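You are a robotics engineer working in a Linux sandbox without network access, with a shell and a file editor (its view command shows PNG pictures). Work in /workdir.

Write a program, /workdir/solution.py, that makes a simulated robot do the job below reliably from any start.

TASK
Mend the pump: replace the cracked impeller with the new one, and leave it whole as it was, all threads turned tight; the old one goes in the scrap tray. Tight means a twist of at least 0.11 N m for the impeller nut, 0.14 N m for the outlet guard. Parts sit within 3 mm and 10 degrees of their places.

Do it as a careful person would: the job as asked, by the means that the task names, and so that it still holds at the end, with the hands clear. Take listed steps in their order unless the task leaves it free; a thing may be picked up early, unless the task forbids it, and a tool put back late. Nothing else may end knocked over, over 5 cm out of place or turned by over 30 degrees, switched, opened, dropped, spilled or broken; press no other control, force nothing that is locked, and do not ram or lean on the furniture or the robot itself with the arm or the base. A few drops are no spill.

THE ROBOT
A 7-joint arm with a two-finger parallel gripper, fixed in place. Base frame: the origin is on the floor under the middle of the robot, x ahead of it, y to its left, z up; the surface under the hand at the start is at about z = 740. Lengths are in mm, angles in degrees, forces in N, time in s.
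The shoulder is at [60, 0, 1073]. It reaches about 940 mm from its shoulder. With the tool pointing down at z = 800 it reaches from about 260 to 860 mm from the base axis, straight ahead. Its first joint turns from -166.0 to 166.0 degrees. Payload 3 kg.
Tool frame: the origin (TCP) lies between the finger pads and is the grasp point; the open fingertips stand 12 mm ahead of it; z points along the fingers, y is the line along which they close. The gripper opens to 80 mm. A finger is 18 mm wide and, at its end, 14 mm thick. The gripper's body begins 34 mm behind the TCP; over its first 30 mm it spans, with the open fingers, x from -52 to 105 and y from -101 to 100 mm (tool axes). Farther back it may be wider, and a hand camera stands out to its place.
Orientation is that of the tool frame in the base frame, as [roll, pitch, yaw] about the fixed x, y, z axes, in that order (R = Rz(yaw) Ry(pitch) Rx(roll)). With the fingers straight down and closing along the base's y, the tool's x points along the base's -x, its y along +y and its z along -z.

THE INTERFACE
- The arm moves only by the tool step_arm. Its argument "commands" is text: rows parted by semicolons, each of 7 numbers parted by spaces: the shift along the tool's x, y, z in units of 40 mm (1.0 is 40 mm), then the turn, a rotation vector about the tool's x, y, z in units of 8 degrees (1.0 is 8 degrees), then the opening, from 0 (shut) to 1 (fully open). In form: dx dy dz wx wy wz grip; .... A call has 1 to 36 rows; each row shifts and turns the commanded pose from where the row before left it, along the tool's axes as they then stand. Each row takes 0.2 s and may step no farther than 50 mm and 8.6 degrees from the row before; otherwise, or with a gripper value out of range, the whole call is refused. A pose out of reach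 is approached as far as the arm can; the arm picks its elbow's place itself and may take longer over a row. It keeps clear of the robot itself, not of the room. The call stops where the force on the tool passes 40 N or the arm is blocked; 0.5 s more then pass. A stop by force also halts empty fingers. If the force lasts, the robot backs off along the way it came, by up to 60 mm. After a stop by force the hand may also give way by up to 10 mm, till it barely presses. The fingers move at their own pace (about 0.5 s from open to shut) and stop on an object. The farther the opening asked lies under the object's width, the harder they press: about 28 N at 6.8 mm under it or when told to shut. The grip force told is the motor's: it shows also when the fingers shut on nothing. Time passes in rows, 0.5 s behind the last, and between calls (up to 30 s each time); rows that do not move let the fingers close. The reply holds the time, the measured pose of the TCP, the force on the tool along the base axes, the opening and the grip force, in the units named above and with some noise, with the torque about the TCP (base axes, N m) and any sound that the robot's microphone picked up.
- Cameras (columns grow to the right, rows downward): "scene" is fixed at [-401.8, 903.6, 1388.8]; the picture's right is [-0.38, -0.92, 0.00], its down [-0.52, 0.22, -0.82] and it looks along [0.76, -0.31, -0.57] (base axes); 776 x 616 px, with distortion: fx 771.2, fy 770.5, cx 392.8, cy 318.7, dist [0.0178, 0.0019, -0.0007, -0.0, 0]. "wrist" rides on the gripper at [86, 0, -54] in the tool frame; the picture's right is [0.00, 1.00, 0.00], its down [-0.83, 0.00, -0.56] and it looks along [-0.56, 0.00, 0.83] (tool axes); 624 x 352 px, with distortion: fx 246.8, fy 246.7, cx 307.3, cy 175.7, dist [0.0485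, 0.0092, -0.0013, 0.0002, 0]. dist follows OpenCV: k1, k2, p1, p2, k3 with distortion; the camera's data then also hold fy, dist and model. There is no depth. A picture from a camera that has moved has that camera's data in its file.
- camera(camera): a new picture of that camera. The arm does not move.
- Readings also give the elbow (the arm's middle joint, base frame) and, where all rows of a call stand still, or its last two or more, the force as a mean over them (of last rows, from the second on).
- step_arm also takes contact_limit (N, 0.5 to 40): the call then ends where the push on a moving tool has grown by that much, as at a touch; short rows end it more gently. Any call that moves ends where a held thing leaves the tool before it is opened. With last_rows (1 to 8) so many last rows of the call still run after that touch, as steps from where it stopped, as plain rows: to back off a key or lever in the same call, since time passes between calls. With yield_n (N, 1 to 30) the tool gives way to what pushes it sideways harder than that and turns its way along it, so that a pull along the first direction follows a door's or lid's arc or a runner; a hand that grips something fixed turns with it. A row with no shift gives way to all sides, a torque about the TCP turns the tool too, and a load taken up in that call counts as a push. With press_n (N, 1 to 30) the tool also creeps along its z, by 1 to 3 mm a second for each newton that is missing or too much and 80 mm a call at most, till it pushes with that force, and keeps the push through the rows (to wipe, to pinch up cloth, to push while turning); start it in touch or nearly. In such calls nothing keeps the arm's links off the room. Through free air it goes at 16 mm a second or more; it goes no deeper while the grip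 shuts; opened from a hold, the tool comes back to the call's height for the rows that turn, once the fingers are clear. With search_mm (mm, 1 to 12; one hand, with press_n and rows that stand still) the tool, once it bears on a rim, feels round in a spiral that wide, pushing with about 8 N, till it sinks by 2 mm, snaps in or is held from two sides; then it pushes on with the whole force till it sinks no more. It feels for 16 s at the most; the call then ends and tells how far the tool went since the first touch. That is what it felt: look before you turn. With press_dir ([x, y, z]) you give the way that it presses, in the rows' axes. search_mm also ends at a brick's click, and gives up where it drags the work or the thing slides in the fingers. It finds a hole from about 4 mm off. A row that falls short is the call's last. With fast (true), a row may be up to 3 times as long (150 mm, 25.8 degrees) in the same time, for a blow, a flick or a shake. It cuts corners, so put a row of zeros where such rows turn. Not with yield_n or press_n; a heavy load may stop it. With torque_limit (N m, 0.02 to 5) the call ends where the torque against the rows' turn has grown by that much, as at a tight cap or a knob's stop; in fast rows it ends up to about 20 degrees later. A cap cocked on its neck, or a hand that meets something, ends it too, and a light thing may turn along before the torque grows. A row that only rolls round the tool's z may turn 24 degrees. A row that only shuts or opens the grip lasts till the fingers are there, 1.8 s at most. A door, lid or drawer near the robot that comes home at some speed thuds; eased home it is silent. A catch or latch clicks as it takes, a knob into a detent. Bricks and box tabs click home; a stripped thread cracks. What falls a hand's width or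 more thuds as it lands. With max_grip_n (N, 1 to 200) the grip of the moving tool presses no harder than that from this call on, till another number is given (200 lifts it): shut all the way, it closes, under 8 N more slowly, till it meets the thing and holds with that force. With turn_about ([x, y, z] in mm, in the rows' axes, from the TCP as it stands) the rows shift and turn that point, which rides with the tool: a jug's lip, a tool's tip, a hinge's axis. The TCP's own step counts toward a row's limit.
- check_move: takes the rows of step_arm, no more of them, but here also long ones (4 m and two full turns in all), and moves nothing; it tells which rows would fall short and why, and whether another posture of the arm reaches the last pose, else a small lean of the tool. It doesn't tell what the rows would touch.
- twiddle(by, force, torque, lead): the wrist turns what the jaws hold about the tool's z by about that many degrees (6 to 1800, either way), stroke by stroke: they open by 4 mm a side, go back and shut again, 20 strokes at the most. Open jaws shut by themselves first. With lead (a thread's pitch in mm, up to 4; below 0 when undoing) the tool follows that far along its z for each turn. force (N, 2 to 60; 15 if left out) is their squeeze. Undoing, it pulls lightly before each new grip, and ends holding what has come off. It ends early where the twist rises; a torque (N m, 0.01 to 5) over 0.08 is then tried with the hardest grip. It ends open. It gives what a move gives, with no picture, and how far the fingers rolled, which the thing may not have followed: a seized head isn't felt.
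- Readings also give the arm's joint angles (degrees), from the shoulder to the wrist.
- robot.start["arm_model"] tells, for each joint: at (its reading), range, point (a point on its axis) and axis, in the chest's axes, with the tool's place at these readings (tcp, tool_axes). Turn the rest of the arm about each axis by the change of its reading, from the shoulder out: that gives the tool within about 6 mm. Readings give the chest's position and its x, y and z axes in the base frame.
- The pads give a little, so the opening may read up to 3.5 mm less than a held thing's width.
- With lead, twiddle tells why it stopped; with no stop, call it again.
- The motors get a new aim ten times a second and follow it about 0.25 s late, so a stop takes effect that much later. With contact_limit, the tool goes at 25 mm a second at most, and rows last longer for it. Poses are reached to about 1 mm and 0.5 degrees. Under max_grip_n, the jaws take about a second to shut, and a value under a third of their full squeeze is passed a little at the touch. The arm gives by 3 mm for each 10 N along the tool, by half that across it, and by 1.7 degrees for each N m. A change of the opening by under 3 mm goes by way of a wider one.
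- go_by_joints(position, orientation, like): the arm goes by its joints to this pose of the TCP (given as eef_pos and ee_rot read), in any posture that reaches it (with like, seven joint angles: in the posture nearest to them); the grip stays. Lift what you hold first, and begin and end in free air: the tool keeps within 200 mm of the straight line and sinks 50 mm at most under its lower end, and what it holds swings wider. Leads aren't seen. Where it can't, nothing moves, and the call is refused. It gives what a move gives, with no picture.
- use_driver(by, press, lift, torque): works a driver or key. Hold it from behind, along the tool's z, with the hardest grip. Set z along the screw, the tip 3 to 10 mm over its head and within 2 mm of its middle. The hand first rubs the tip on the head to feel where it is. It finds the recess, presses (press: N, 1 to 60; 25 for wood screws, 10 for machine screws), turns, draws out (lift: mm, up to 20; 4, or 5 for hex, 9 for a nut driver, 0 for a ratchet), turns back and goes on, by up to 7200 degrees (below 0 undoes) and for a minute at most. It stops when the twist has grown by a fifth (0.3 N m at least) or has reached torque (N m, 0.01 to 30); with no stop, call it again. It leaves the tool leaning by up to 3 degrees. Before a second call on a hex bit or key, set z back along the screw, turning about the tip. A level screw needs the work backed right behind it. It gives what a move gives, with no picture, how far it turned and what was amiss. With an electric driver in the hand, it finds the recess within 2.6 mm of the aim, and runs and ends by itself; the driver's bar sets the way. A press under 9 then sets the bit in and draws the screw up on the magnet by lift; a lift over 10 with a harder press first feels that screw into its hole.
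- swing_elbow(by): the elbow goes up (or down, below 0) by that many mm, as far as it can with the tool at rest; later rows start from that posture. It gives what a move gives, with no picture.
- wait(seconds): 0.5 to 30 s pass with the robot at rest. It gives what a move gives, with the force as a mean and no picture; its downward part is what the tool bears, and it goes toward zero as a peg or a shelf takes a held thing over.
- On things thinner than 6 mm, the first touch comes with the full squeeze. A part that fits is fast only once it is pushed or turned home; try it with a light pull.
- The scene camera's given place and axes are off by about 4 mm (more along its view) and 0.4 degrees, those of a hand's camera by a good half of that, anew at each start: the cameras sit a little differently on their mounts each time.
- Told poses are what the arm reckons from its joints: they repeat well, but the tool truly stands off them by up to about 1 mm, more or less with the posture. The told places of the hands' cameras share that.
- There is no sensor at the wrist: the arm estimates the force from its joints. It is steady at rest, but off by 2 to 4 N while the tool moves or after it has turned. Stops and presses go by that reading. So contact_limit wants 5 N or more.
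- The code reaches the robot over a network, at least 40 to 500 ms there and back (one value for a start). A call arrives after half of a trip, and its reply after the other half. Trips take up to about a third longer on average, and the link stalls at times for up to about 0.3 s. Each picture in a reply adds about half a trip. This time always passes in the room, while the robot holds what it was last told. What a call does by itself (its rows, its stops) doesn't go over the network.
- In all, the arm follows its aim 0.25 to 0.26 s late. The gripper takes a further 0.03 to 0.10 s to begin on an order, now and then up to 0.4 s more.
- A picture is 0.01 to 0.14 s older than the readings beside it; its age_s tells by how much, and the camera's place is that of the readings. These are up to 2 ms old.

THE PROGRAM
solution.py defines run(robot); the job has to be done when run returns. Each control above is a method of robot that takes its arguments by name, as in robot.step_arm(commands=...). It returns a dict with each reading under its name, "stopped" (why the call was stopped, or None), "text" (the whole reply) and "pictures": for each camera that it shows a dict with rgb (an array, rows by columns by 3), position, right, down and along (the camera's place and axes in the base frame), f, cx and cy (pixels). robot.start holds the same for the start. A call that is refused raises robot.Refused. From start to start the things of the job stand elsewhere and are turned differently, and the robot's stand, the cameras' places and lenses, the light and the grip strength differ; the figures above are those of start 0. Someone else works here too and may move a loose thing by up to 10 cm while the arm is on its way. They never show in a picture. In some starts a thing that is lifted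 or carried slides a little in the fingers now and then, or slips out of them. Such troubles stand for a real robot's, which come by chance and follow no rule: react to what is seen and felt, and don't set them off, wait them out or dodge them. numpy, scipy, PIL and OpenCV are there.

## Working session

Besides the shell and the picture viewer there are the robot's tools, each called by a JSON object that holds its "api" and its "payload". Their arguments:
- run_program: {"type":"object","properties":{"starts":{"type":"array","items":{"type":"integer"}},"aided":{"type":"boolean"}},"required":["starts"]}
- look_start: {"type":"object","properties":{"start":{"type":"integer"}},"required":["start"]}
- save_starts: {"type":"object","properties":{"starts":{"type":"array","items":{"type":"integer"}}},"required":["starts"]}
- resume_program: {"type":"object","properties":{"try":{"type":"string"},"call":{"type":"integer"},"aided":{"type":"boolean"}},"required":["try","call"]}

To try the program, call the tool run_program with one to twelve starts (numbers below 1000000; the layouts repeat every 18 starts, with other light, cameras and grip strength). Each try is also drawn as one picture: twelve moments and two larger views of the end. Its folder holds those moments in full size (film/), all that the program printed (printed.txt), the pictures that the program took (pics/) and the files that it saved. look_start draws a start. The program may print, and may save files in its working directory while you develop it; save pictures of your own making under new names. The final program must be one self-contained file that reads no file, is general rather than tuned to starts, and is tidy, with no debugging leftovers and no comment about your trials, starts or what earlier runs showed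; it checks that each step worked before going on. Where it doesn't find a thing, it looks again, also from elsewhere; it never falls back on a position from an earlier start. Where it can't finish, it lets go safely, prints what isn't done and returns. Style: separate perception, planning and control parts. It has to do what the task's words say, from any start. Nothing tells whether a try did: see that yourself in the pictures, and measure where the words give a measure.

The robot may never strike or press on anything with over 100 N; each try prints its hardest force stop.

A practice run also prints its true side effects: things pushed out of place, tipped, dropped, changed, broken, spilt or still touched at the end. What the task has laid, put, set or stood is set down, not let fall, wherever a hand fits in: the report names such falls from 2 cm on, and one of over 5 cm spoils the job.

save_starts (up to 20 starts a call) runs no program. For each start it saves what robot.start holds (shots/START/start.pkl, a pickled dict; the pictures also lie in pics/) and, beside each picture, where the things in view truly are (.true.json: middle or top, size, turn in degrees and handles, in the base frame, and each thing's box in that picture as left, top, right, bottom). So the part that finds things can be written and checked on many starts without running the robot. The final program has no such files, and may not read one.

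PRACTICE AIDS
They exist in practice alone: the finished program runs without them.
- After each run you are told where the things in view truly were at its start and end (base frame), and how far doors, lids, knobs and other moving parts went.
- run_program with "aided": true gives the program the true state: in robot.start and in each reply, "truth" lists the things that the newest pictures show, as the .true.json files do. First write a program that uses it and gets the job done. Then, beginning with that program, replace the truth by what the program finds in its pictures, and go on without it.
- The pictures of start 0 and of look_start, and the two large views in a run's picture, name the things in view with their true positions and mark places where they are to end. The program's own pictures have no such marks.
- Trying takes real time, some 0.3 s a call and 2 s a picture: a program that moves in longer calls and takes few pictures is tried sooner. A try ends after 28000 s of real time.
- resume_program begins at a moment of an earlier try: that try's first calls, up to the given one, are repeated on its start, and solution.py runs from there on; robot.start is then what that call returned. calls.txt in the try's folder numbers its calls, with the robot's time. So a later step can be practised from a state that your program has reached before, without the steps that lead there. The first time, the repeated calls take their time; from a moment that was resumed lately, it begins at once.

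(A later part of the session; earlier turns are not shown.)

{"api": "run_program", "payload": {"starts": [1,2,3,5,6,7], "aided": true}}

```text
start 1: the program ran to its end; ended at 2797 s after 1654 calls; force stops 5, the hardest at 44 N; side effects: none; picture: runs/033_start1/film.png
truly, at the start (base frame, mm): new impeller middle [277.0, 501.0, 752.0], turned -128.0 degrees; impeller nut middle [290.0, 643.0, 839.0], turned -45.0 degrees; outlet guard middle [290.0, 643.0, 840.0], turned -45.0 degrees; cracked impeller middle [290.0, 643.0, 819.0], turned -45.0 degrees; scrap tray top [102.0, 764.0, 744.0], turned -54.0 degrees; blue plug middle [493.0, 272.0, 747.0], turned 17.0 degrees
truly, at the end (base frame, mm): new impeller middle [277.0, 501.0, 752.0], turned -128.0 degrees; impeller nut middle [404.0, 425.0, 747.0], turned -60.0 degrees; outlet guard middle [485.0, 552.0, 770.0], turned 110.0 degrees; cracked impeller middle [620.0, 439.0, 752.0], turned -95.0 degrees; scrap tray top [96.0, 765.0, 744.0], turned -54.0 degrees; yellow plug middle [591.0, 369.0, 747.0], turned 17.0 degrees; red plug middle [558.0, 337.0, 747.0], turned 17.0 degrees; green plug middle [526.0, 304.0, 747.0], turned 17.0 degrees; blue plug middle [493.0, 272.0, 747.0], turned 17.0 degrees; pump unit leaflet middle [468.0, 815.0, 873.0], turned -47.0 degrees
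485 the jaws missed the outlet guard
605 the jaws missed the outlet guard
873 the jaws missed the outlet guard
1873 the hand cannot get at the cracked impeller
2429 something is in the hand's way
2446 something is in the hand's way
2506 something is in the hand's way
2563 the arm stopped: stopped in row 1: the force on the tool passed its li
2621 the arm stopped: stopped in row 1: the force on the tool passed its li
2677 something is in the hand's way
2733 something is in the hand's way
2792 the arm stopped: stopped in row 1: the force on the tool passed its li
2794 Stopped: too much trouble with the cracked impeller. Not done: put the

start 2: the program ran to its end; ended at 2267 s after 1268 calls; force stops 0; side effects: none; picture: runs/033_start2/film.png
truly, at the start (base frame, mm): new impeller middle [522.0, 410.0, 752.0], turned 89.0 degrees; impeller nut middle [431.0, 573.0, 839.0], turned -45.0 degrees; outlet guard middle [431.0, 573.0, 840.0], turned -45.0 degrees; cracked impeller middle [431.0, 573.0, 819.0], turned -45.0 degrees; scrap tray top [205.0, 668.0, 744.0], turned -27.0 degrees; scrap tray middle [205.0, 668.0, 755.0], turned -27.0 degrees
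truly, at the end (base frame, mm): new impeller middle [445.0, 553.0, 830.0], turned 91.0 degrees; impeller nut middle [569.0, 294.0, 747.0], turned 164.0 degrees; outlet guard middle [709.0, 425.0, 770.0], turned 101.0 degrees; cracked impeller middle [206.0, 666.0, 756.0], turned -40.0 degrees; scrap tray top [205.0, 668.0, 744.0], turned -27.0 degrees
437 the impeller nut does not sit well in the fingers
708 the new impeller slipped out of the fingers
770 the new impeller does not sit well in the fingers
771 the new impeller slipped out of the fingers
1177 the hand does not get to its place
1456 the hand does not get to its place
1714 the hand does not get to its place
1985 the hand does not get to its place
2265 the hand does not get to its place
2266 Stopped: too much trouble with the new impeller. Not done: fit the new

start 3: the program ran to its end; ended at 1223 s after 750 calls; force stops 0; side effects: none; picture: runs/033_start3/film.png
truly, at the start (base frame, mm): new impeller middle [586.0, 529.0, 752.0], turned -29.0 degrees; impeller nut middle [431.0, 573.0, 839.0], turned -45.0 degrees; outlet guard middle [431.0, 573.0, 840.0], turned -45.0 degrees; cracked impeller middle [431.0, 573.0, 819.0], turned -45.0 degrees; scrap tray top [239.0, 629.0, 744.0], turned -35.0 degrees; scrap tray middle [239.0, 629.0, 755.0], turned -35.0 degrees
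truly, at the end (base frame, mm): new impeller middle [534.0, 634.0, 752.0], turned 26.0 degrees; impeller nut middle [662.0, 393.0, 747.0], turned -135.0 degrees; outlet guard middle [518.0, 375.0, 770.0], turned 141.0 degrees; cracked impeller middle [239.0, 629.0, 756.0], turned -10.0 degrees; scrap tray top [239.0, 629.0, 744.0], turned -35.0 degrees; pump unit leaflet middle [558.0, 840.0, 873.0], turned -53.0 degrees; scrap tray middle [239.0, 629.0, 755.0], turned -35.0 degrees; yellow plug middle [732.0, 298.0, 747.0], turned 17.0 degrees; red plug middle [700.0, 266.0, 747.0], turned 17.0 degrees
755 the jaws missed the new impeller
820 the jaws missed the new impeller
887 the jaws missed the new impeller
952 the jaws missed the new impeller
1016 the jaws missed the new impeller
1084 the jaws missed the new impeller
1151 the jaws missed the new impeller
1218 the jaws missed the new impeller
1220 Stopped: too much trouble with the new impeller. Not done: fit the new

start 5: the program ran to its end; ended at 1943 s after 1203 calls; force stops 0; side effects: none; picture: runs/033_start5/film.png
truly, at the start (base frame, mm): new impeller middle [550.0, 592.0, 752.0], turned -37.0 degrees; impeller nut middle [360.0, 714.0, 839.0], turned -45.0 degrees; outlet guard middle [360.0, 714.0, 840.0], turned -45.0 degrees; cracked impeller middle [360.0, 714.0, 819.0], turned -45.0 degrees; scrap tray top [180.0, 797.0, 744.0], turned -33.0 degrees; blue plug middle [564.0, 342.0, 747.0], turned 17.0 degrees; green plug middle [596.0, 375.0, 747.0], turned 17.0 degrees; red plug middle [629.0, 407.0, 747.0], turned 17.0 degrees; yellow plug middle [661.0, 440.0, 747.0], turned 17.0 degrees
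truly, at the end (base frame, mm): new impeller middle [361.0, 715.0, 819.0], turned 134.0 degrees; impeller nut middle [360.0, 714.0, 839.0], turned -77.0 degrees; outlet guard middle [360.0, 714.0, 840.0], turned 117.0 degrees; cracked impeller middle [180.0, 796.0, 756.0], turned -161.0 degrees; scrap tray top [178.0, 798.0, 744.0], turned -33.0 degrees; scrap tray middle [178.0, 798.0, 755.0], turned -33.0 degrees; pump unit leaflet middle [505.0, 988.0, 873.0], turned -33.0 degrees; yellow plug middle [661.0, 440.0, 747.0], turned 17.0 degrees
1338 the new impeller does not go onto the shaft
1940 The pump is mended.

start 6: the program ran to its end; ended at 2312 s after 1915 calls; force stops 0; side effects: test red lead a was pushed out of place; test green lead a was pushed out of place; picture: runs/033_start6/film.png
truly, at the start (base frame, mm): new impeller middle [610.0, 364.0, 752.0], turned 107.0 degrees; impeller nut middle [396.0, 537.0, 839.0], turned -45.0 degrees; outlet guard middle [396.0, 537.0, 840.0], turned -45.0 degrees; cracked impeller middle [396.0, 537.0, 819.0], turned -45.0 degrees; scrap tray top [222.0, 676.0, 744.0], turned -21.0 degrees; blue plug middle [599.0, 166.0, 747.0], turned 17.0 degrees; green plug middle [632.0, 198.0, 747.0], turned 17.0 degrees; red plug middle [664.0, 231.0, 747.0], turned 17.0 degrees
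truly, at the end (base frame, mm): new impeller middle [610.0, 364.0, 752.0], turned 107.0 degrees; impeller nut middle [429.0, 534.0, 822.0], turned 76.0 degrees; outlet guard middle [451.0, 352.0, 770.0], turned -110.0 degrees; cracked impeller middle [396.0, 537.0, 819.0], turned -47.0 degrees; scrap tray top [222.0, 676.0, 744.0], turned -21.0 degrees; scrap tray middle [222.0, 676.0, 755.0], turned -21.0 degrees; pump unit leaflet middle [554.0, 801.0, 873.0], turned -32.0 degrees; blue plug middle [599.0, 166.0, 747.0], turned 17.0 degrees; yellow plug middle [724.0, 270.0, 747.0], turned 3.0 degrees; green plug middle [651.0, 190.0, 747.0], turned 49.0 degrees
195 the outlet guard slipped out of the fingers
646 the hand cannot get at the impeller nut
889 the hand cannot get at the impeller nut
1124 the hand cannot get at the impeller nut
1357 the hand cannot get at the impeller nut
1595 the hand cannot get at the impeller nut
1821 the hand cannot get at the impeller nut
2065 the hand cannot get at the impeller nut
2308 the hand cannot get at the impeller nut
2310 Stopped: too much trouble with the impeller nut. Not done: take the im

start 7: the program ran to its end; ended at 1677 s after 1000 calls; force stops 1, the hardest at 40 N; side effects: none; picture: runs/033_start7/film.png
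truly, at the start (base frame, mm): new impeller middle [391.0, 386.0, 752.0], turned 7.0 degrees; impeller nut middle [290.0, 502.0, 839.0], turned -45.0 degrees; outlet guard middle [290.0, 502.0, 840.0], turned -45.0 degrees; cracked impeller middle [290.0, 502.0, 819.0], turned -45.0 degrees; scrap tray top [111.0, 578.0, 744.0], turned -56.0 degrees; red plug middle [558.0, 195.0, 747.0], turned 17.0 degrees; yellow plug middle [591.0, 228.0, 747.0], turned 17.0 degrees; green plug middle [526.0, 163.0, 747.0], turned 17.0 degrees; blue plug middle [493.0, 130.0, 747.0], turned 17.0 degrees; pump unit leaflet middle [522.0, 649.0, 873.0], turned -50.0 degrees
truly, at the end (base frame, mm): new impeller middle [416.0, 316.0, 756.0], turned 37.0 degrees; outlet guard middle [551.0, 346.0, 770.0], turned -109.0 degrees; blue plug middle [493.0, 130.0, 747.0], turned 17.0 degrees; green plug middle [526.0, 163.0, 747.0], turned 17.0 degrees; red plug middle [558.0, 195.0, 747.0], turned 17.0 degrees; yellow plug middle [591.0, 228.0, 747.0], turned 17.0 degrees
174 the arm stopped: stopped in row 4: the force on the tool passed its li
1214 the hand does not get to its place
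1292 the hand does not get to its place
1374 the hand does not get to its place
1461 the hand does not get to its place
1516 the hand does not get to its place
1570 the hand does not get to its place
1622 the hand does not get to its place
1675 the hand does not get to its place
1676 Stopped: too much trouble with the new impeller. Not done: fit the new
```

```bash
cd /workdir; wc -l src/*.py dev/*.py; cat dev/build.sh; cat src/a_head.py src/b_shapes.py
```

```text
    96 src/a_head.py
   102 src/b_shapes.py
   330 src/c_see.py
    83 src/d_find.py
   283 src/e_plan.py
   134 src/f_arm.py
   399 src/g_job.py
   164 dev/aided1.py
   206 dev/aided2.py
    20 dev/cal.py
    67 dev/core0.py
    27 dev/drop.py
    25 dev/e1.py
    26 dev/e10.py
    21 dev/e11.py
    11 dev/e12.py
    19 dev/e13.py
    21 dev/e14.py
    27 dev/e2.py
    39 dev/e3.py
    11 dev/e4.py
     8 dev/e5.py
    32 dev/e6.py
    15 dev/e7.py
    20 dev/e8.py
    14 dev/e9.py
     9 dev/fk.py
    49 dev/geo_guard.py
    39 dev/geo_imp.py
    29 dev/geo_nut.py
     8 dev/inl.py
    33 dev/lib.py
    90 dev/lib0.py
   102 dev/mk2.py
    19 dev/mont.py
    13 dev/ortho.py
     7 dev/quit.py
    21 dev/test_find.py
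    20 dev/test_held.py
     5 dev/test_hint.py
    18 dev/test_map.py
     8 dev/test_nut.py
    24 dev/test_plan.py
     9 dev/test_pump.py
     9 dev/test_tray.py
    11 dev/test_tumble.py
    79 dev/wrap.py
    16 dev/x_hand.py
    14 dev/zoom.py
  2832 total
#!/bin/bash
# build.sh [dev|final] [extra files inserted before the harness]
cd /workdir; m=$1; shift
if [ "$m" = final ]; then cat src/[a-g]_*.py > solution.py; else cat src/[a-g]_*.py "$@" dev/wrap.py > solution.py; fi
python3 -c "import solution" && wc -l solution.py; rm -rf __pycache__
"""Mend the pump: swap its cracked impeller for the new one and scrap the old one.

The file has four parts: the shapes of the things, perception (pictures to poses), planning
(poses to spots, grasps and paths) and control (the arm, its skills and the job itself).
Lengths are in mm and angles in degrees, in the robot's base frame unless said otherwise.
"""
import contextlib
import copy
import heapq
import itertools
from collections import namedtuple

import cv2
import numpy as np
from scipy import ndimage
from scipy.spatial import ConvexHull
from scipy.spatial.transform import Rotation

UP = np.array([0.0, 0.0, 1.0])


def unit(v):
    v = np.asarray(v, float)
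    return v / np.maximum(np.linalg.norm(v, axis=-1, keepdims=True), 1e-9)


def turn(vector):
    """The rotation matrix of a rotation vector in degrees."""
    return Rotation.from_rotvec(np.array(vector, float), degrees=True).as_matrix()


def polar(radius, angle, z=0.0):
    radius, angle, z = np.broadcast_arrays(radius, np.radians(angle), z)
    return np.stack([radius * np.cos(angle), radius * np.sin(angle), z], -1)


def bearing(v):
    return float(np.degrees(np.arctan2(v[1], v[0])))


def wrap(angle, period=360.0):
    return (angle + period / 2) % period - period / 2


def span(a, b):
    """The distance between points, seen from above."""
    return np.linalg.norm(np.subtract(a, b)[..., :2], axis=-1)


def at_height(point, z):
    return np.array([point[0], point[1], z], float)


def slant(axis):
    """The angle between a direction and straight up."""
    return np.degrees(np.arccos(np.clip(axis[..., 2], -1, 1)))


def swing_to(axis, start=UP):
    """The rotation vector of the shortest turn that takes `start` to `axis`."""
    normal = np.cross(start, axis)
    if np.linalg.norm(normal) < 1e-6:
        normal = np.cross(start, [1.0, 0.0, 0.0]) * 1e-6
    return unit(normal) * np.degrees(np.arccos(np.clip(np.dot(start, axis), -1, 1)))


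class Pose(namedtuple('Pose', 'place axes')):
    """A frame: its origin, and its x, y and z axes as the columns of a matrix."""

    @staticmethod
    def upright(place, yaw=0.0):
        return Pose(np.array(place, float), turn(UP * yaw))

    def point(self, local):
        return np.asarray(local, float) @ self.axes.T + self.place

    def local(self, point):
        return (np.asarray(point, float) - self.place) @ self.axes

    def carry(self, inner):
        return Pose(self.point(inner.place), self.axes @ inner.axes)

    def relative(self, outer):
        return Pose(self.local(outer.place), self.axes.T @ outer.axes)

    @property
    def axis(self):
        return self.axes[:, 2]

    @property
    def tilt(self):
        return slant(self.axis)

    @property
    def yaw(self):
        return bearing(turn(-swing_to(self.axis)) @ self.axes[:, 0])


# ------------------------------------------------------------------------------------------------
# Shapes
# ------------------------------------------------------------------------------------------------

class Shape:
    """The edges and the bulk of a thing; its origin is the middle of its foot, z its axis.

    tubes: (inner radius, outer radius, foot, top); rings: painted or thin circles (radius, z);
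    lines and the convex `vane` come `count` times round the axis.
    """

    def __init__(self, tubes=(), rings=(), lines=(), vane=None, count=1, spacing=3.0):
        self.tubes, self.count = tubes, count
        self.faces = None if vane is None else ConvexHull(vane).equations
        points, tangents = [], []
        for radius, z in [(r, z) for tube in tubes for r in tube[:2] for z in tube[2:] if r] + list(rings):
            angles = np.linspace(0, 360, max(16, int(2 * np.pi * radius / spacing)), endpoint=False)
            points.append(polar(radius, angles, z))
            tangents.append(polar(1.0, angles + 90))
        for k, line in itertools.product(range(count), lines):
            a, b = np.array(line, float) @ turn(UP * 360 * k / count).T
            n = max(2, int(np.linalg.norm(b - a) / spacing))
            points.append(a + np.outer((np.arange(n) + 0.5) / n, b - a))
            tangents.append(np.tile(unit(b - a), (n, 1)))
        self.points, self.tangents = np.vstack(points), np.vstack(tangents)
        self.radius = np.hypot(*self.points[:, :2].T).max()
        self.height = self.points[:, 2].max()
        self.spacing = spacing

    def contains(self, points, skin=0.2):
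        r, z = np.hypot(points[..., 0], points[..., 1]), points[..., 2]
        inside = np.zeros(r.shape, bool)
        for inner, outer, foot, top in self.tubes:
            inside |= (r > inner + skin * (inner > 0)) & (r < outer - skin) & (z > foot + skin) & (z < top - skin)
        if self.faces is not None:
            folded = polar(r, wrap(np.degrees(np.arctan2(points[..., 1], points[..., 0])), 360 / self.count), z)
            inside |= np.all(folded @ self.faces[:, :3].T + self.faces[:, 3] < -skin, -1)
        return inside

    def outline(self, eye):
        """The edge points and their tangents that are seen from `eye`, all in the own frame."""
        points, tangents = [self.points], [self.tangents]
        for _, outer, foot, top in self.tubes:
            graze = np.degrees(np.arccos(min(1.0, outer / max(np.hypot(*eye[:2]), 1e-6))))
            heights = np.arange(foot + self.spacing / 2, top, self.spacing)
            for side in (-graze, graze) if graze > 0 else ():
                points.append(polar(outer, bearing(eye) + side, heights))
                tangents.append(np.tile(UP, (len(heights), 1)))
        points, tangents = np.vstack(points), np.vstack(tangents)
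        if self.tubes:
            steps = np.r_[np.arange(0.8, 8, 0.8), np.arange(8, 2 * self.radius, 2.0)]
            seen = ~self.contains(points[:, None] + steps[:, None] * unit(eye - points)[:, None]).any(1)
            points, tangents = points[seen], tangents[seen]
        return points, tangents


def rectangle(half_x, half_y, z, corner):
    """Two sides of a rectangle with cut corners; a half turn gives the other two."""
    return [[(half_x, corner - half_y, z), (half_x, half_y - corner, z)],
            [(corner - half_x, half_y, z), (half_x - corner, half_y, z)]]


BLADE = polar([9.3, 9.3, 35, 36, 35], [-26, 27, -19, 0, 19], [1.5, 13.3, 2.5, 6.7, 11])
IMPELLER = Shape(tubes=[(4.6, 10, 0, 25)], vane=BLADE, count=6, spacing=2.0,
                 lines=BLADE[[[0, 2], [2, 3], [3, 4], [4, 1], [1, 2]]])
GUARD = Shape(tubes=[(45.4, 49.8, 0, 42), (0, 16.9, 41, 60.8)], rings=[(27.8, 42), (31, 42)], count=18,
              lines=[[(a, y, 42), (b, y, 42)] for a, b in ((19, 27), (32, 45)) for y in (-1.35, 1.35)],
              spacing=4.0)
NUT = Shape(tubes=[(0, 11.1, 3, 14), (0, 7.1, 0, 3)], rings=itertools.product((3.4, 4.8), (0, 14)), spacing=1.5)
PLATE = Shape(lines=rectangle(68, 60.5, 0, 6), count=2)
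TRAY = Shape(lines=rectangle(70, 60, 30, 10), count=2)

# Colours as (hue from, hue to, saturation from, saturation to), with the picture balanced on its greys.
RED, ORANGE, TAN = (-12, 14, 0.35, 1), (16, 30, 0.5, 1), (30, 48, 0.28, 1)
BLUE, SLATE = (200, 230, 0.4, 1), (195, 235, 0.07, 0.33)

# A way to take a part: the middle of what is pinched, along the closing line and up the axis; its
# width; the jaws' opening; and the step between the closing lines that serve.
Grip = namedtuple('Grip', 'offset height width opening step')
KNOB, WALL = Grip(0, 50, 34, 52, 10), Grip(47.6, 8, 4.4, 28, 10)
HUB, VANE_TIPS = Grip(0, 20.5, 19, 37, 10), Grip(0, 7, 72, 80, 60)
BARREL = Grip(0, 7, 22.5, 40, 10)

# core: height of what marks it in a picture; spokes: their inner and outer radius; grips: the one
# to work with comes first; topple: let go at a smaller tilt, it comes to stand upright; pitch: of
# its thread; seat: height of its foot over the bench when it is fitted.
Part = namedtuple('Part', 'name shape colour core spokes grips topple pitch seat')
OUTLET_GUARD = Part('outlet guard', GUARD, SLATE, 42, (19, 45), (KNOB, WALL), 35, 4.0, 70.0)
IMPELLER_NUT = Part('impeller nut', NUT, RED, 8.5, None, (BARREL,), 25, 1.0, 92.0)
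OLD_IMPELLER = Part('cracked impeller', IMPELLER, TAN, 7, (15, 35), (HUB, VANE_TIPS), 82, 0.0, 67.0)
NEW_IMPELLER = OLD_IMPELLER._replace(name='new impeller', colour=None)

# Heights over the bench; the bench itself is measured, starting from its nominal height.
NOMINAL_BENCH, PLATE_TOP, COLLAR_TOP, SHAFT_TIP, TRAY_FLOOR = 740.0, 60.0, 82.0, 101.0, 4.0
THREAD_LENGTH = 7.0
SHOULDER = np.array([60.0, 0.0, 1073.0])

FINGER_PROFILE = [(-1, 13), (15, 13), (-1, -12), (8, -36), (34, -36), (28, -16)]
EDGE_CONTRAST = 0.03
SURE, LIKELY = 0.52, 0.38
```

```bash
cd /workdir; cat src/e_plan.py src/f_arm.py
```

```text
# ------------------------------------------------------------------------------------------------
# Planning
# ------------------------------------------------------------------------------------------------

FLIP = np.diag([1.0, -1.0, -1.0])
YAW_RANGE = (-105.0, 195.0)  # how far the wrist may turn from its easy yaw
MOST_LEAN = 68
FINGERTIP = 12.0  # the fingertips stand this far ahead of the TCP
PAD_DEPTH = 6.5  # the middle of what is gripped lies this far ahead of the TCP
LEANING_SAG = 80.0  # a leaning hand and its load reach no lower than this under the TCP
HIGH_LOOK, LOW_LOOK = 300.0, 200.0  # heights of the TCP over the bench


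class Aim(namedtuple('Aim', 'place yaw lean', defaults=[np.zeros(3)])):
    """A pose of the tool: yaw counts whole turns, lean is a rotation vector off the plumb line."""

    @staticmethod
    def of(tool, near_yaw=None):
        plumb = Pose(tool.place, tool.axes @ FLIP)
        near_yaw = easy_yaw(tool.place) + np.mean(YAW_RANGE) if near_yaw is None else near_yaw
        return Aim(tool.place, near_yaw + wrap(plumb.yaw - near_yaw), swing_to(plumb.axis))

    @staticmethod
    def over(place, z, twist=0.0):
        return Aim(at_height(place, z), easy_yaw(place) + twist)

    @property
    def tool(self):
        return Pose(self.place, turn(self.lean) @ turn(UP * self.yaw) @ FLIP)

    @property
    def twist(self):
        return self.yaw - easy_yaw(self.place)

    @property
    def leaning(self):
        return bool(np.linalg.norm(self.lean) > 22)

    @property
    def plumb(self):
        return Aim(self.place, self.yaw)

    def shifted(self, shift):
        return self._replace(place=self.place + shift)

    def backed(self, distance):
        return self.shifted(-distance * self.tool.axis)

    def raised_to(self, z):
        return self._replace(place=at_height(self.place, max(z, self.place[2])))


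def easy_yaw(place):
    """The tool's yaw with the wrist unturned; the camera then faces away from the robot."""
    return 180.0 + bearing(place - SHOULDER)


def outward(place):
    return unit(at_height(place - SHOULDER, 0))


def stretch(tool):
    """How far the wrist would have to go beyond a comfortable reach; below 0 if it need not."""
    x, y, z = tool.local(SHOULDER)
    return max(np.hypot(np.hypot(x, y) - 88, z + 210) - 704, 260 - span(tool.place, SHOULDER))


def back_bend(tool):
    """How much farther the fingers would point away from the robot than the wrist easily bends."""
    return tool.axis @ outward(tool.place) - (span(tool.place, SHOULDER) - 200) / 830


def within_reach(aim):
    """The aim, drawn towards the robot as far as the arm needs it."""
    while stretch(aim.tool) > 0 and span(aim.place, SHOULDER) > 400:
        aim = aim.shifted(-5 * outward(aim.place))
    return aim


def rows_between(start, goal, step, swivel=8.0):
    """The shifts and turns, in the tool's own axes, of a straight move in even steps."""
    twist = abs(goal.yaw - start.yaw) + np.linalg.norm(goal.lean - start.lean)
    count = int(np.ceil(max(np.linalg.norm(goal.place - start.place) / step, twist / swivel, 1)))
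    tools = [Aim(*(a + (b - a) * k / count for a, b in zip(start, goal))).tool for k in range(count + 1)]
    steps = (before.relative(after) for before, after in zip(tools, tools[1:]))
    return [[*step.place, *Rotation.from_matrix(step.axes).as_rotvec(degrees=True)] for step in steps]


def routes(start, goal):
    """Ways to the goal: straight, or else round behind the robot's mast and back over the shoulder."""
    yield [start, goal]
    radius, angle = span(start.place, SHOULDER), bearing(start.place - SHOULDER)
    side, low, axis = np.sign(angle), start.place[2], at_height(SHOULDER, 0)
    for behind, high, (across, near) in itertools.product((170, 180, 195), (1400, 1300),
                                                          ((225, 80), (180, 100), (270, 80))):
        yield [start,
               Aim(axis + polar(radius + 30, (angle + side * behind) / 2, low), start.yaw + side * 40),
               Aim(axis + polar(radius, side * behind, low), start.yaw + side * 90),
               Aim(axis + polar(radius - 60, side * behind, high), start.yaw + side * 90),
               Aim(axis + polar(near, side * across, high), start.yaw + side * 60),
               Aim.over(axis + polar(300, side * 50), high),
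               Aim.over(axis + polar(470, side * 50), 1100),
               goal]


def hand_boxes(opening):
    """Body, camera, shanks and fingertips as (x from, x to, |y| from, |y| to, z up to, room wanted)."""
    half = opening / 2
    return np.array([(-52, 45, -101, 101, -39, 9), (-20, 20, -101, 101, -34, 9),
                     (45, 86, -30, 30, -41, 9), (86, 105, -30, 30, -55, 9),
                     (-10, 10, half, half + 30, -12, 3), (-9, 9, half, half + 14, FINGERTIP, 1.2)], float)


def hand_corners(opening):
    """The four front corners of each of the hand's boxes."""
    return np.array([list(itertools.product(box[:2], (-box[3], box[3]), box[4:5])) for box in hand_boxes(opening)])


def stances(part, hold):
    """The ways to set a held part down: their cost, the lean about the jaws' line, the TCP's height.

    The part should come to stand upright; failing that it is laid on its side, for another grip.
    """
    leans, corners = np.arange(-MOST_LEAN, MOST_LEAN + 1, 2), hand_corners(0)
    ups = np.array([np.sin(np.radians(leans)), 0 * leans, -np.cos(np.radians(leans))])
    heights = -(np.vstack([hold.point(part.shape.points), corners[-1]]) @ ups).min(0)
    tilts = np.degrees(np.arccos(np.clip(hold.axis @ ups, -1, 1)))
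    costs = np.where(tilts < part.topple, 3 * tilts, 300 + 15 * abs(tilts - 90)) + (leans / 10) ** 2
    return np.c_[costs, leans, heights][heights + (corners[:-1] @ ups).min((0, 1)) > 3]


def working_height(part):
    """The height of the TCP over the foot of a part that it holds straight."""
    return part.grips[0].height + PAD_DEPTH


def gripping(pose, grip, spin, pitch):
    """The tool's pose for this grip on a part, turned about the part's axis and about the jaws' line."""
    frame = pose.carry(Pose.upright(np.zeros(3), spin))
    axes = frame.axes @ FLIP @ turn([0, pitch, 0])
    return Pose(frame.point([0, grip.offset, grip.height]) - PAD_DEPTH * axes[:, 2], axes)


def distance_to_path(points, a, b):
    share = ((points - a) * (b - a))[..., :2].sum(-1) / np.maximum(span(a, b) ** 2, 1)
    return span(points, a + np.clip(share, 0, 1)[..., None] * (b - a))


class Bench:
    """What is known of the workplace, and the choices of spots and hand poses that follow from it."""

    def __init__(self, pump, tray, spare, grid, bare):
        self.pump, self.tray, self.grid, self.bare = pump, tray, grid, bare
        self.level, self.cell = pump.place[2], span(grid[0, 0], grid[0, 1])
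        self.parts = {part: self.seat(part) for part in (OUTLET_GUARD, IMPELLER_NUT, OLD_IMPELLER)}
        self.parts[NEW_IMPELLER] = spare
        self.familiar = bare | np.any([span(grid, pose.place) < shape.radius + 20 for shape, pose in
                                       ((PLATE, pump), (TRAY, tray), (IMPELLER, spare))], 0)
        # What covers the bench and is not one of the job's things may be tall.
        cells = grid[::3, ::3][~self.familiar[::3, ::3]]
        nearer = cells - np.arange(20, 400, 20)[:, None, None] * unit((cells - SHOULDER) * [1, 1, 0])
        self.strange = cells[self.is_familiar(nearer).any(0)] + np.arange(20, 300, 50)[:, None, None] * UP

    def is_familiar(self, points):
        pixels = (points - self.grid[0, 0])[..., :2] / self.cell + 1
        return sample(np.pad(self.familiar, 1).astype(np.uint8), pixels, cv2.INTER_NEAREST) > 0

    def cover(self, place, radius):
        self.bare &= span(self.grid, place) > radius

    def seat(self, part):
        return Pose.upright(self.pump.place + UP * part.seat)

    def ground(self, place):
        """The height of the bench there, or of the tray's floor."""
        return self.level + TRAY_FLOOR * np.all(abs(self.tray.local(place)[:2]) < [66, 56])

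    def on_axis(self, pose):
        return span(pose.place, self.pump.place) < 4 and pose.tilt < 8

    def in_tray(self, pose):
        return np.all(abs(self.tray.local(pose.point([0, 0, IMPELLER.height / 2]))) < [50, 40, 30])

    def solids(self, without=None):
        """Points on the pump, the tray and the parts that are not in the hand."""
        deck = lattice(68, 60, 0, 4.0) + UP * PLATE_TOP
        walls = [PLATE.points + UP * z for z in np.arange(PLATE_TOP, 0, -20)]
        collar = polar(np.c_[[44.0, 50.0]], np.arange(0, 360, 4), COLLAR_TOP).reshape(-1, 3)
        shaft = polar(4.0, np.arange(0, 360, 60), SHAFT_TIP)
        parts = [pose.point(part.shape.points) for part, pose in self.parts.items() if part is not without]
        return np.vstack([self.pump.point(np.vstack([deck, *walls, collar, shaft])), self.tray.point(TRAY.points),
                          *parts])

    def way(self, start, goal, sag):
        """Stops on a way over all that is known, to above the goal; the load hangs `sag` under the TCP."""
        z = self.solids()[:, 2].max() + 16 + (LEANING_SAG if start.leaning or goal.leaning else sag)
        stops = [start] + [stop.plumb for stop in (start, goal) if stop.leaning] + [goal]
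        return [stop.raised_to(max(z, start.place[2])) for stop in stops]

    def lookout(self, part, place, height):
        """Where the hand can turn freely to look for the part there: at that height, or as near as may be."""
        spots = place + lattice(80, 80, 0, 10.0)
        spots = spots[span(spots[:, None], self.strange[0]).min(1, initial=np.inf) > 105]
        if not len(spots):
            return at_height(place, self.level + HIGH_LOOK)
        spot, solids = spots[span(spots, place).argmin()], self.solids(part)
        tops = solids[:, 2] + np.select([span(solids, spot) < 80, span(solids, spot) < 135], [28, -15], -np.inf)
        return at_height(spot, tops.max(initial=height))

    def hindrance(self, aim, opening, solids):
        """A cost for a hand pose: hard to reach, close to things, or over things of unknown height."""
        tool = aim.tool
        if not YAW_RANGE[0] <= aim.twist <= YAW_RANGE[1]:
            return np.inf
        cost = 0.03 * abs(aim.twist) + 30 * max(stretch(tool), 0) + 800 * max(back_bend(tool), 0)
        x, y, z = tool.local(solids).T
        for (x0, x1, y0, y1, front, wanted), corners in zip(hand_boxes(opening), hand_corners(opening)):
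            gaps = np.array([np.maximum(x0 - x, x - x1), np.maximum(y0 - abs(y), abs(y) - y1), z - front])
            room = np.min(np.linalg.norm(np.maximum(gaps, 0), axis=0) + np.minimum(gaps.max(0), 0))
            room = min(room, tool.point(corners)[:, 2].min() - self.level)
            cost += max(wanted - room, 0) + 20 * max(wanted / 3 - room, 0)
        x, y, z = tool.local(self.strange[:, span(self.strange[0], aim.place) < 330]).T
        inside = ((abs(x) < 60) & (abs(y) < 110)) | ((x > 0) & (x < 110) & (abs(y) < 35))
        return cost + 0.1 * np.sum(inside & (z < FINGERTIP))

    def easiest(self, trials):
        """Gives (aim, grip) for (cost, tool pose, grip) trials, the cheapest with its hindrance first."""
        solids, queue = self.solids(), []
        for k, (cost, tool, grip) in enumerate(sorted(trials, key=lambda trial: trial[0])):
            while queue and queue[0][0] <= cost:
                yield heapq.heappop(queue)[2:]
            aim = Aim.of(tool)
            heapq.heappush(queue, (cost + self.hindrance(aim, grip.opening, solids), k, aim, grip))
        yield from (entry[2:] for entry in sorted(queue) if entry[0] < np.inf)

    def grasps(self, part, shunned=()):
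        """Ways to take the part: straight by its working grip, or else so that it can be set upright."""
        pose, trials = self.parts[part], []
        ground = max(self.level, pose.point(part.shape.points)[:, 2].min())
        for grip, pitch in itertools.product(part.grips, range(-180, 180, 4)):
            if abs(abs(pitch) - pose.tilt) > MOST_LEAN:
                continue
            sequel = stances(part, gripping(pose, grip, 0, pitch).relative(pose))[:, 0].min(initial=np.inf)
            for spin in range(0, 360, grip.step):
                tool = gripping(pose, grip, spin, pitch)
                lean = slant(-tool.axis)
                if lean <= MOST_LEAN and sequel < np.inf:
                    lift = max(ground + 1.2 - tool.point(hand_corners(grip.opening)[-1])[:, 2].min(), 0)
                    cost = sequel + (lean / 10) ** 2 + 10 * max(lift - 5, 0)
                    cost += 50 * (pitch != 0) + 50 * part.grips.index(grip)
                    cost += 40 * sum(tool.axes[:, 0] @ other.tool.axes[:, 0] > 0.8 for other in shunned)
                    trials.append((cost, Pose(tool.place + lift * UP, tool.axes), grip))
        return self.easiest(trials)

    def releases(self, part, grip, hold, place):
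        """Ways to set the held part down there."""
        middle, trials = hold.point(UP * part.shape.height / 2), []
        for (cost, lean, height), spin in itertools.product(stances(part, hold), range(0, 360, 10)):
            axes = turn(UP * spin) @ FLIP @ turn([0, lean, 0])
            trials.append((cost, Pose(place - at_height(axes @ middle, -height), axes), grip))
        return self.easiest(trials)

    def free_spot(self, part, start):
        """A place for the part: roomy, near, with nothing on the ways there and with bench beyond it."""
        grid, radius = self.grid, part.shape.radius
        room = ndimage.distance_transform_edt(np.pad(self.bare, 1))[1:-1, 1:-1] * self.cell
        cost = 0.15 * span(grid, self.pump.place) + 2 * np.maximum(abs(span(grid, SHOULDER) - 550) - 170, 0)
        others = [(TRAY, self.tray)] + [(other.shape, pose) for other, pose in self.parts.items()]
        for shape, pose in [(PLATE, self.pump)] + others:
            apart = span(grid, pose.place) - shape.radius
            room = np.minimum(room, apart + 15 * (shape in (PLATE, TRAY)))
            cost += 0.3 * np.maximum(105 + radius / 2 - apart, 0)
        for shape, pose in others:
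            if not self.on_axis(pose):
                reach = shape.radius + radius + 20
                cost += 0.5 * np.maximum(reach - distance_to_path(pose.place, start, grid), 0)
                cost += 0.5 * np.maximum(reach - distance_to_path(grid, self.pump.place, pose.place), 0)
        beyond = self.pump.place + np.arange(200, 360, 30)[:, None, None, None] * unit(grid - self.pump.place)
        cost += 40 * (1 - self.is_familiar(beyond).mean(0))
        cost += 0.8 * np.maximum(95 - room, 0) + 20 * np.maximum(radius + 12 - room, 0)
        return grid[np.unravel_index(cost.argmin(), cost.shape)]


# ------------------------------------------------------------------------------------------------
# Control
# ------------------------------------------------------------------------------------------------

class Trouble(Exception):
    """A step did not work out."""


class Arm:
    """The robot's arm, jaws and cameras. The jaws hold `part` by `grip`; `hold` is its pose in them."""

    def __init__(self, robot):
        self.robot, self.state = robot, robot.start
        self.opening, self.mount = 80.0, np.zeros(6)
        self.part = self.grip = self.hold = None
        self.least_width = 0.0

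    @property
    def tool(self):
        axes = Rotation.from_euler('xyz', self.state['ee_rot'], degrees=True).as_matrix()
        return Pose(np.array(self.state['eef_pos'], float), axes)

    @property
    def aim(self):
        return Aim.of(self.tool, easy_yaw(self.tool.place) - self.state['joint angles'][6])

    @property
    def width(self):
        return self.state['width']

    @property
    def held(self):
        return self.tool.carry(self.hold)

    @property
    def sag(self):
        """How far the fingers and their load reach down from the TCP."""
        points = self.held.point(self.part.shape.points) if self.part else np.empty((0, 3))
        return (self.tool.place[2] - points[:, 2]).max(initial=FINGERTIP)

    def commands(self, rows):
        return ';'.join(' '.join(f'{v:.5f}' for v in np.r_[row, self.opening] / [40, 40, 40, 8, 8, 8, 80])
                        for row in rows)

    def send(self, rows, **options):
        """Runs rows of shifts and turns; tells whether a touch that was asked for ended them."""
        for first in range(0, len(rows), 36):
            self.state = self.robot.step_arm(commands=self.commands(rows[first:first + 36]), **options)
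            stopped = self.state['stopped']
            if self.part and (self.width < self.least_width or 'left the tool' in (stopped or '')):
                raise Trouble(f'the {self.part.name} slipped out of the fingers')
            if stopped and 'contact_limit' not in options:
                raise Trouble(f'the arm stopped: {stopped}')
            if stopped:
                return True
        return False

    def reaches(self, route):
        rows = [row for a, b in zip(route, route[1:]) for row in rows_between(a, b, 400, 90)]
        return 'would fall short' not in self.robot.check_move(commands=self.commands(rows))

    def follow(self, route):
        self.send([row for a, b in zip(route, route[1:]) for row in rows_between(a, b, 30)])

    def move(self, aim, step=35):
        if abs(aim.yaw - self.aim.yaw) > 60 and np.linalg.norm(self.aim.lean) < 2:
            self.roll(self.aim.yaw - aim.yaw, step=22)
        self.send(rows_between(self.aim, aim, step))

    def settle(self, aim, step=10):
        """Moves to the aim, and trims until the tool stands right on it."""
        for _ in range(5):
            here = self.aim
            if (np.linalg.norm(here.place - aim.place) < 0.5 and abs(here.yaw - aim.yaw) < 0.7
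                    and np.linalg.norm(here.lean - aim.lean) < 0.5):
                return
            self.move(aim, step)
        if np.linalg.norm(self.aim.place - aim.place) > 2:
            raise Trouble('the hand does not get to its place')

    def descend(self, aim):
        """Comes down to the aim among things, slowly enough to stop at any that is in the way."""
        if self.send(rows_between(self.aim, aim, 20), contact_limit=12):
            raise Trouble("something is in the hand's way")
        self.settle(aim)

    def shift(self, shift, step=15):
        self.send(rows_between(self.aim, self.aim.shifted(shift), step))

    def feel(self, shift, force=6.0):
        """Shifts the tool slowly; tells whether it met something on the way."""
        return self.send(rows_between(self.aim, self.aim.shifted(shift), 1.8), contact_limit=force)

    def rise(self, z):
        if self.tool.place[2] < z - 1:
            self.shift(UP * (z - self.tool.place[2]), 20)

    def roll(self, angle, pitch=0.0, step=8):
        """Turns the tool about its axis, following a thread of this pitch; above 0 screws in."""
        count = int(np.ceil(abs(angle) / step))
        self.send([[0, 0, pitch * angle / 360 / count, 0, 0, angle / count]] * count)

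    def open(self, opening):
        self.part = self.grip = self.hold = None
        self.opening = min(opening, 80.0)
        self.send([np.zeros(6)])

    def shut(self, force=200):
        self.opening = 0.0
        self.send([np.zeros(6)], max_grip_n=force)

    def seize(self, part, pose, grip, force=200):
        """Shuts the jaws on the part that lies at this pose; they draw it to their middle."""
        self.shut(force)
        if not 0.75 * grip.width - 2.5 < self.width < grip.width + 5:
            raise Trouble(f'the jaws missed the {part.name}')
        (x, y, z), axes = self.tool.relative(pose)
        self.part, self.grip, self.hold = part, grip, Pose(np.array([x, np.sign(y) * grip.offset, z]), axes)
        self.least_width = self.width / 2

    def stand_down(self):
        """Sets down whatever is still held, and lifts the open hand clear."""
        if self.part and self.width > self.least_width:
            self.feel(UP * (NOMINAL_BENCH - self.tool.place[2]))
        self.open(80)
        self.rise(NOMINAL_BENCH + LOW_LOOK)

    def look(self):
        return View(self.robot.camera(camera='wrist')['pictures']['wrist'], self.tool, self.width, self.mount)

    def overview(self):
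        return View(self.robot.camera(camera='scene')['pictures']['scene'])
```

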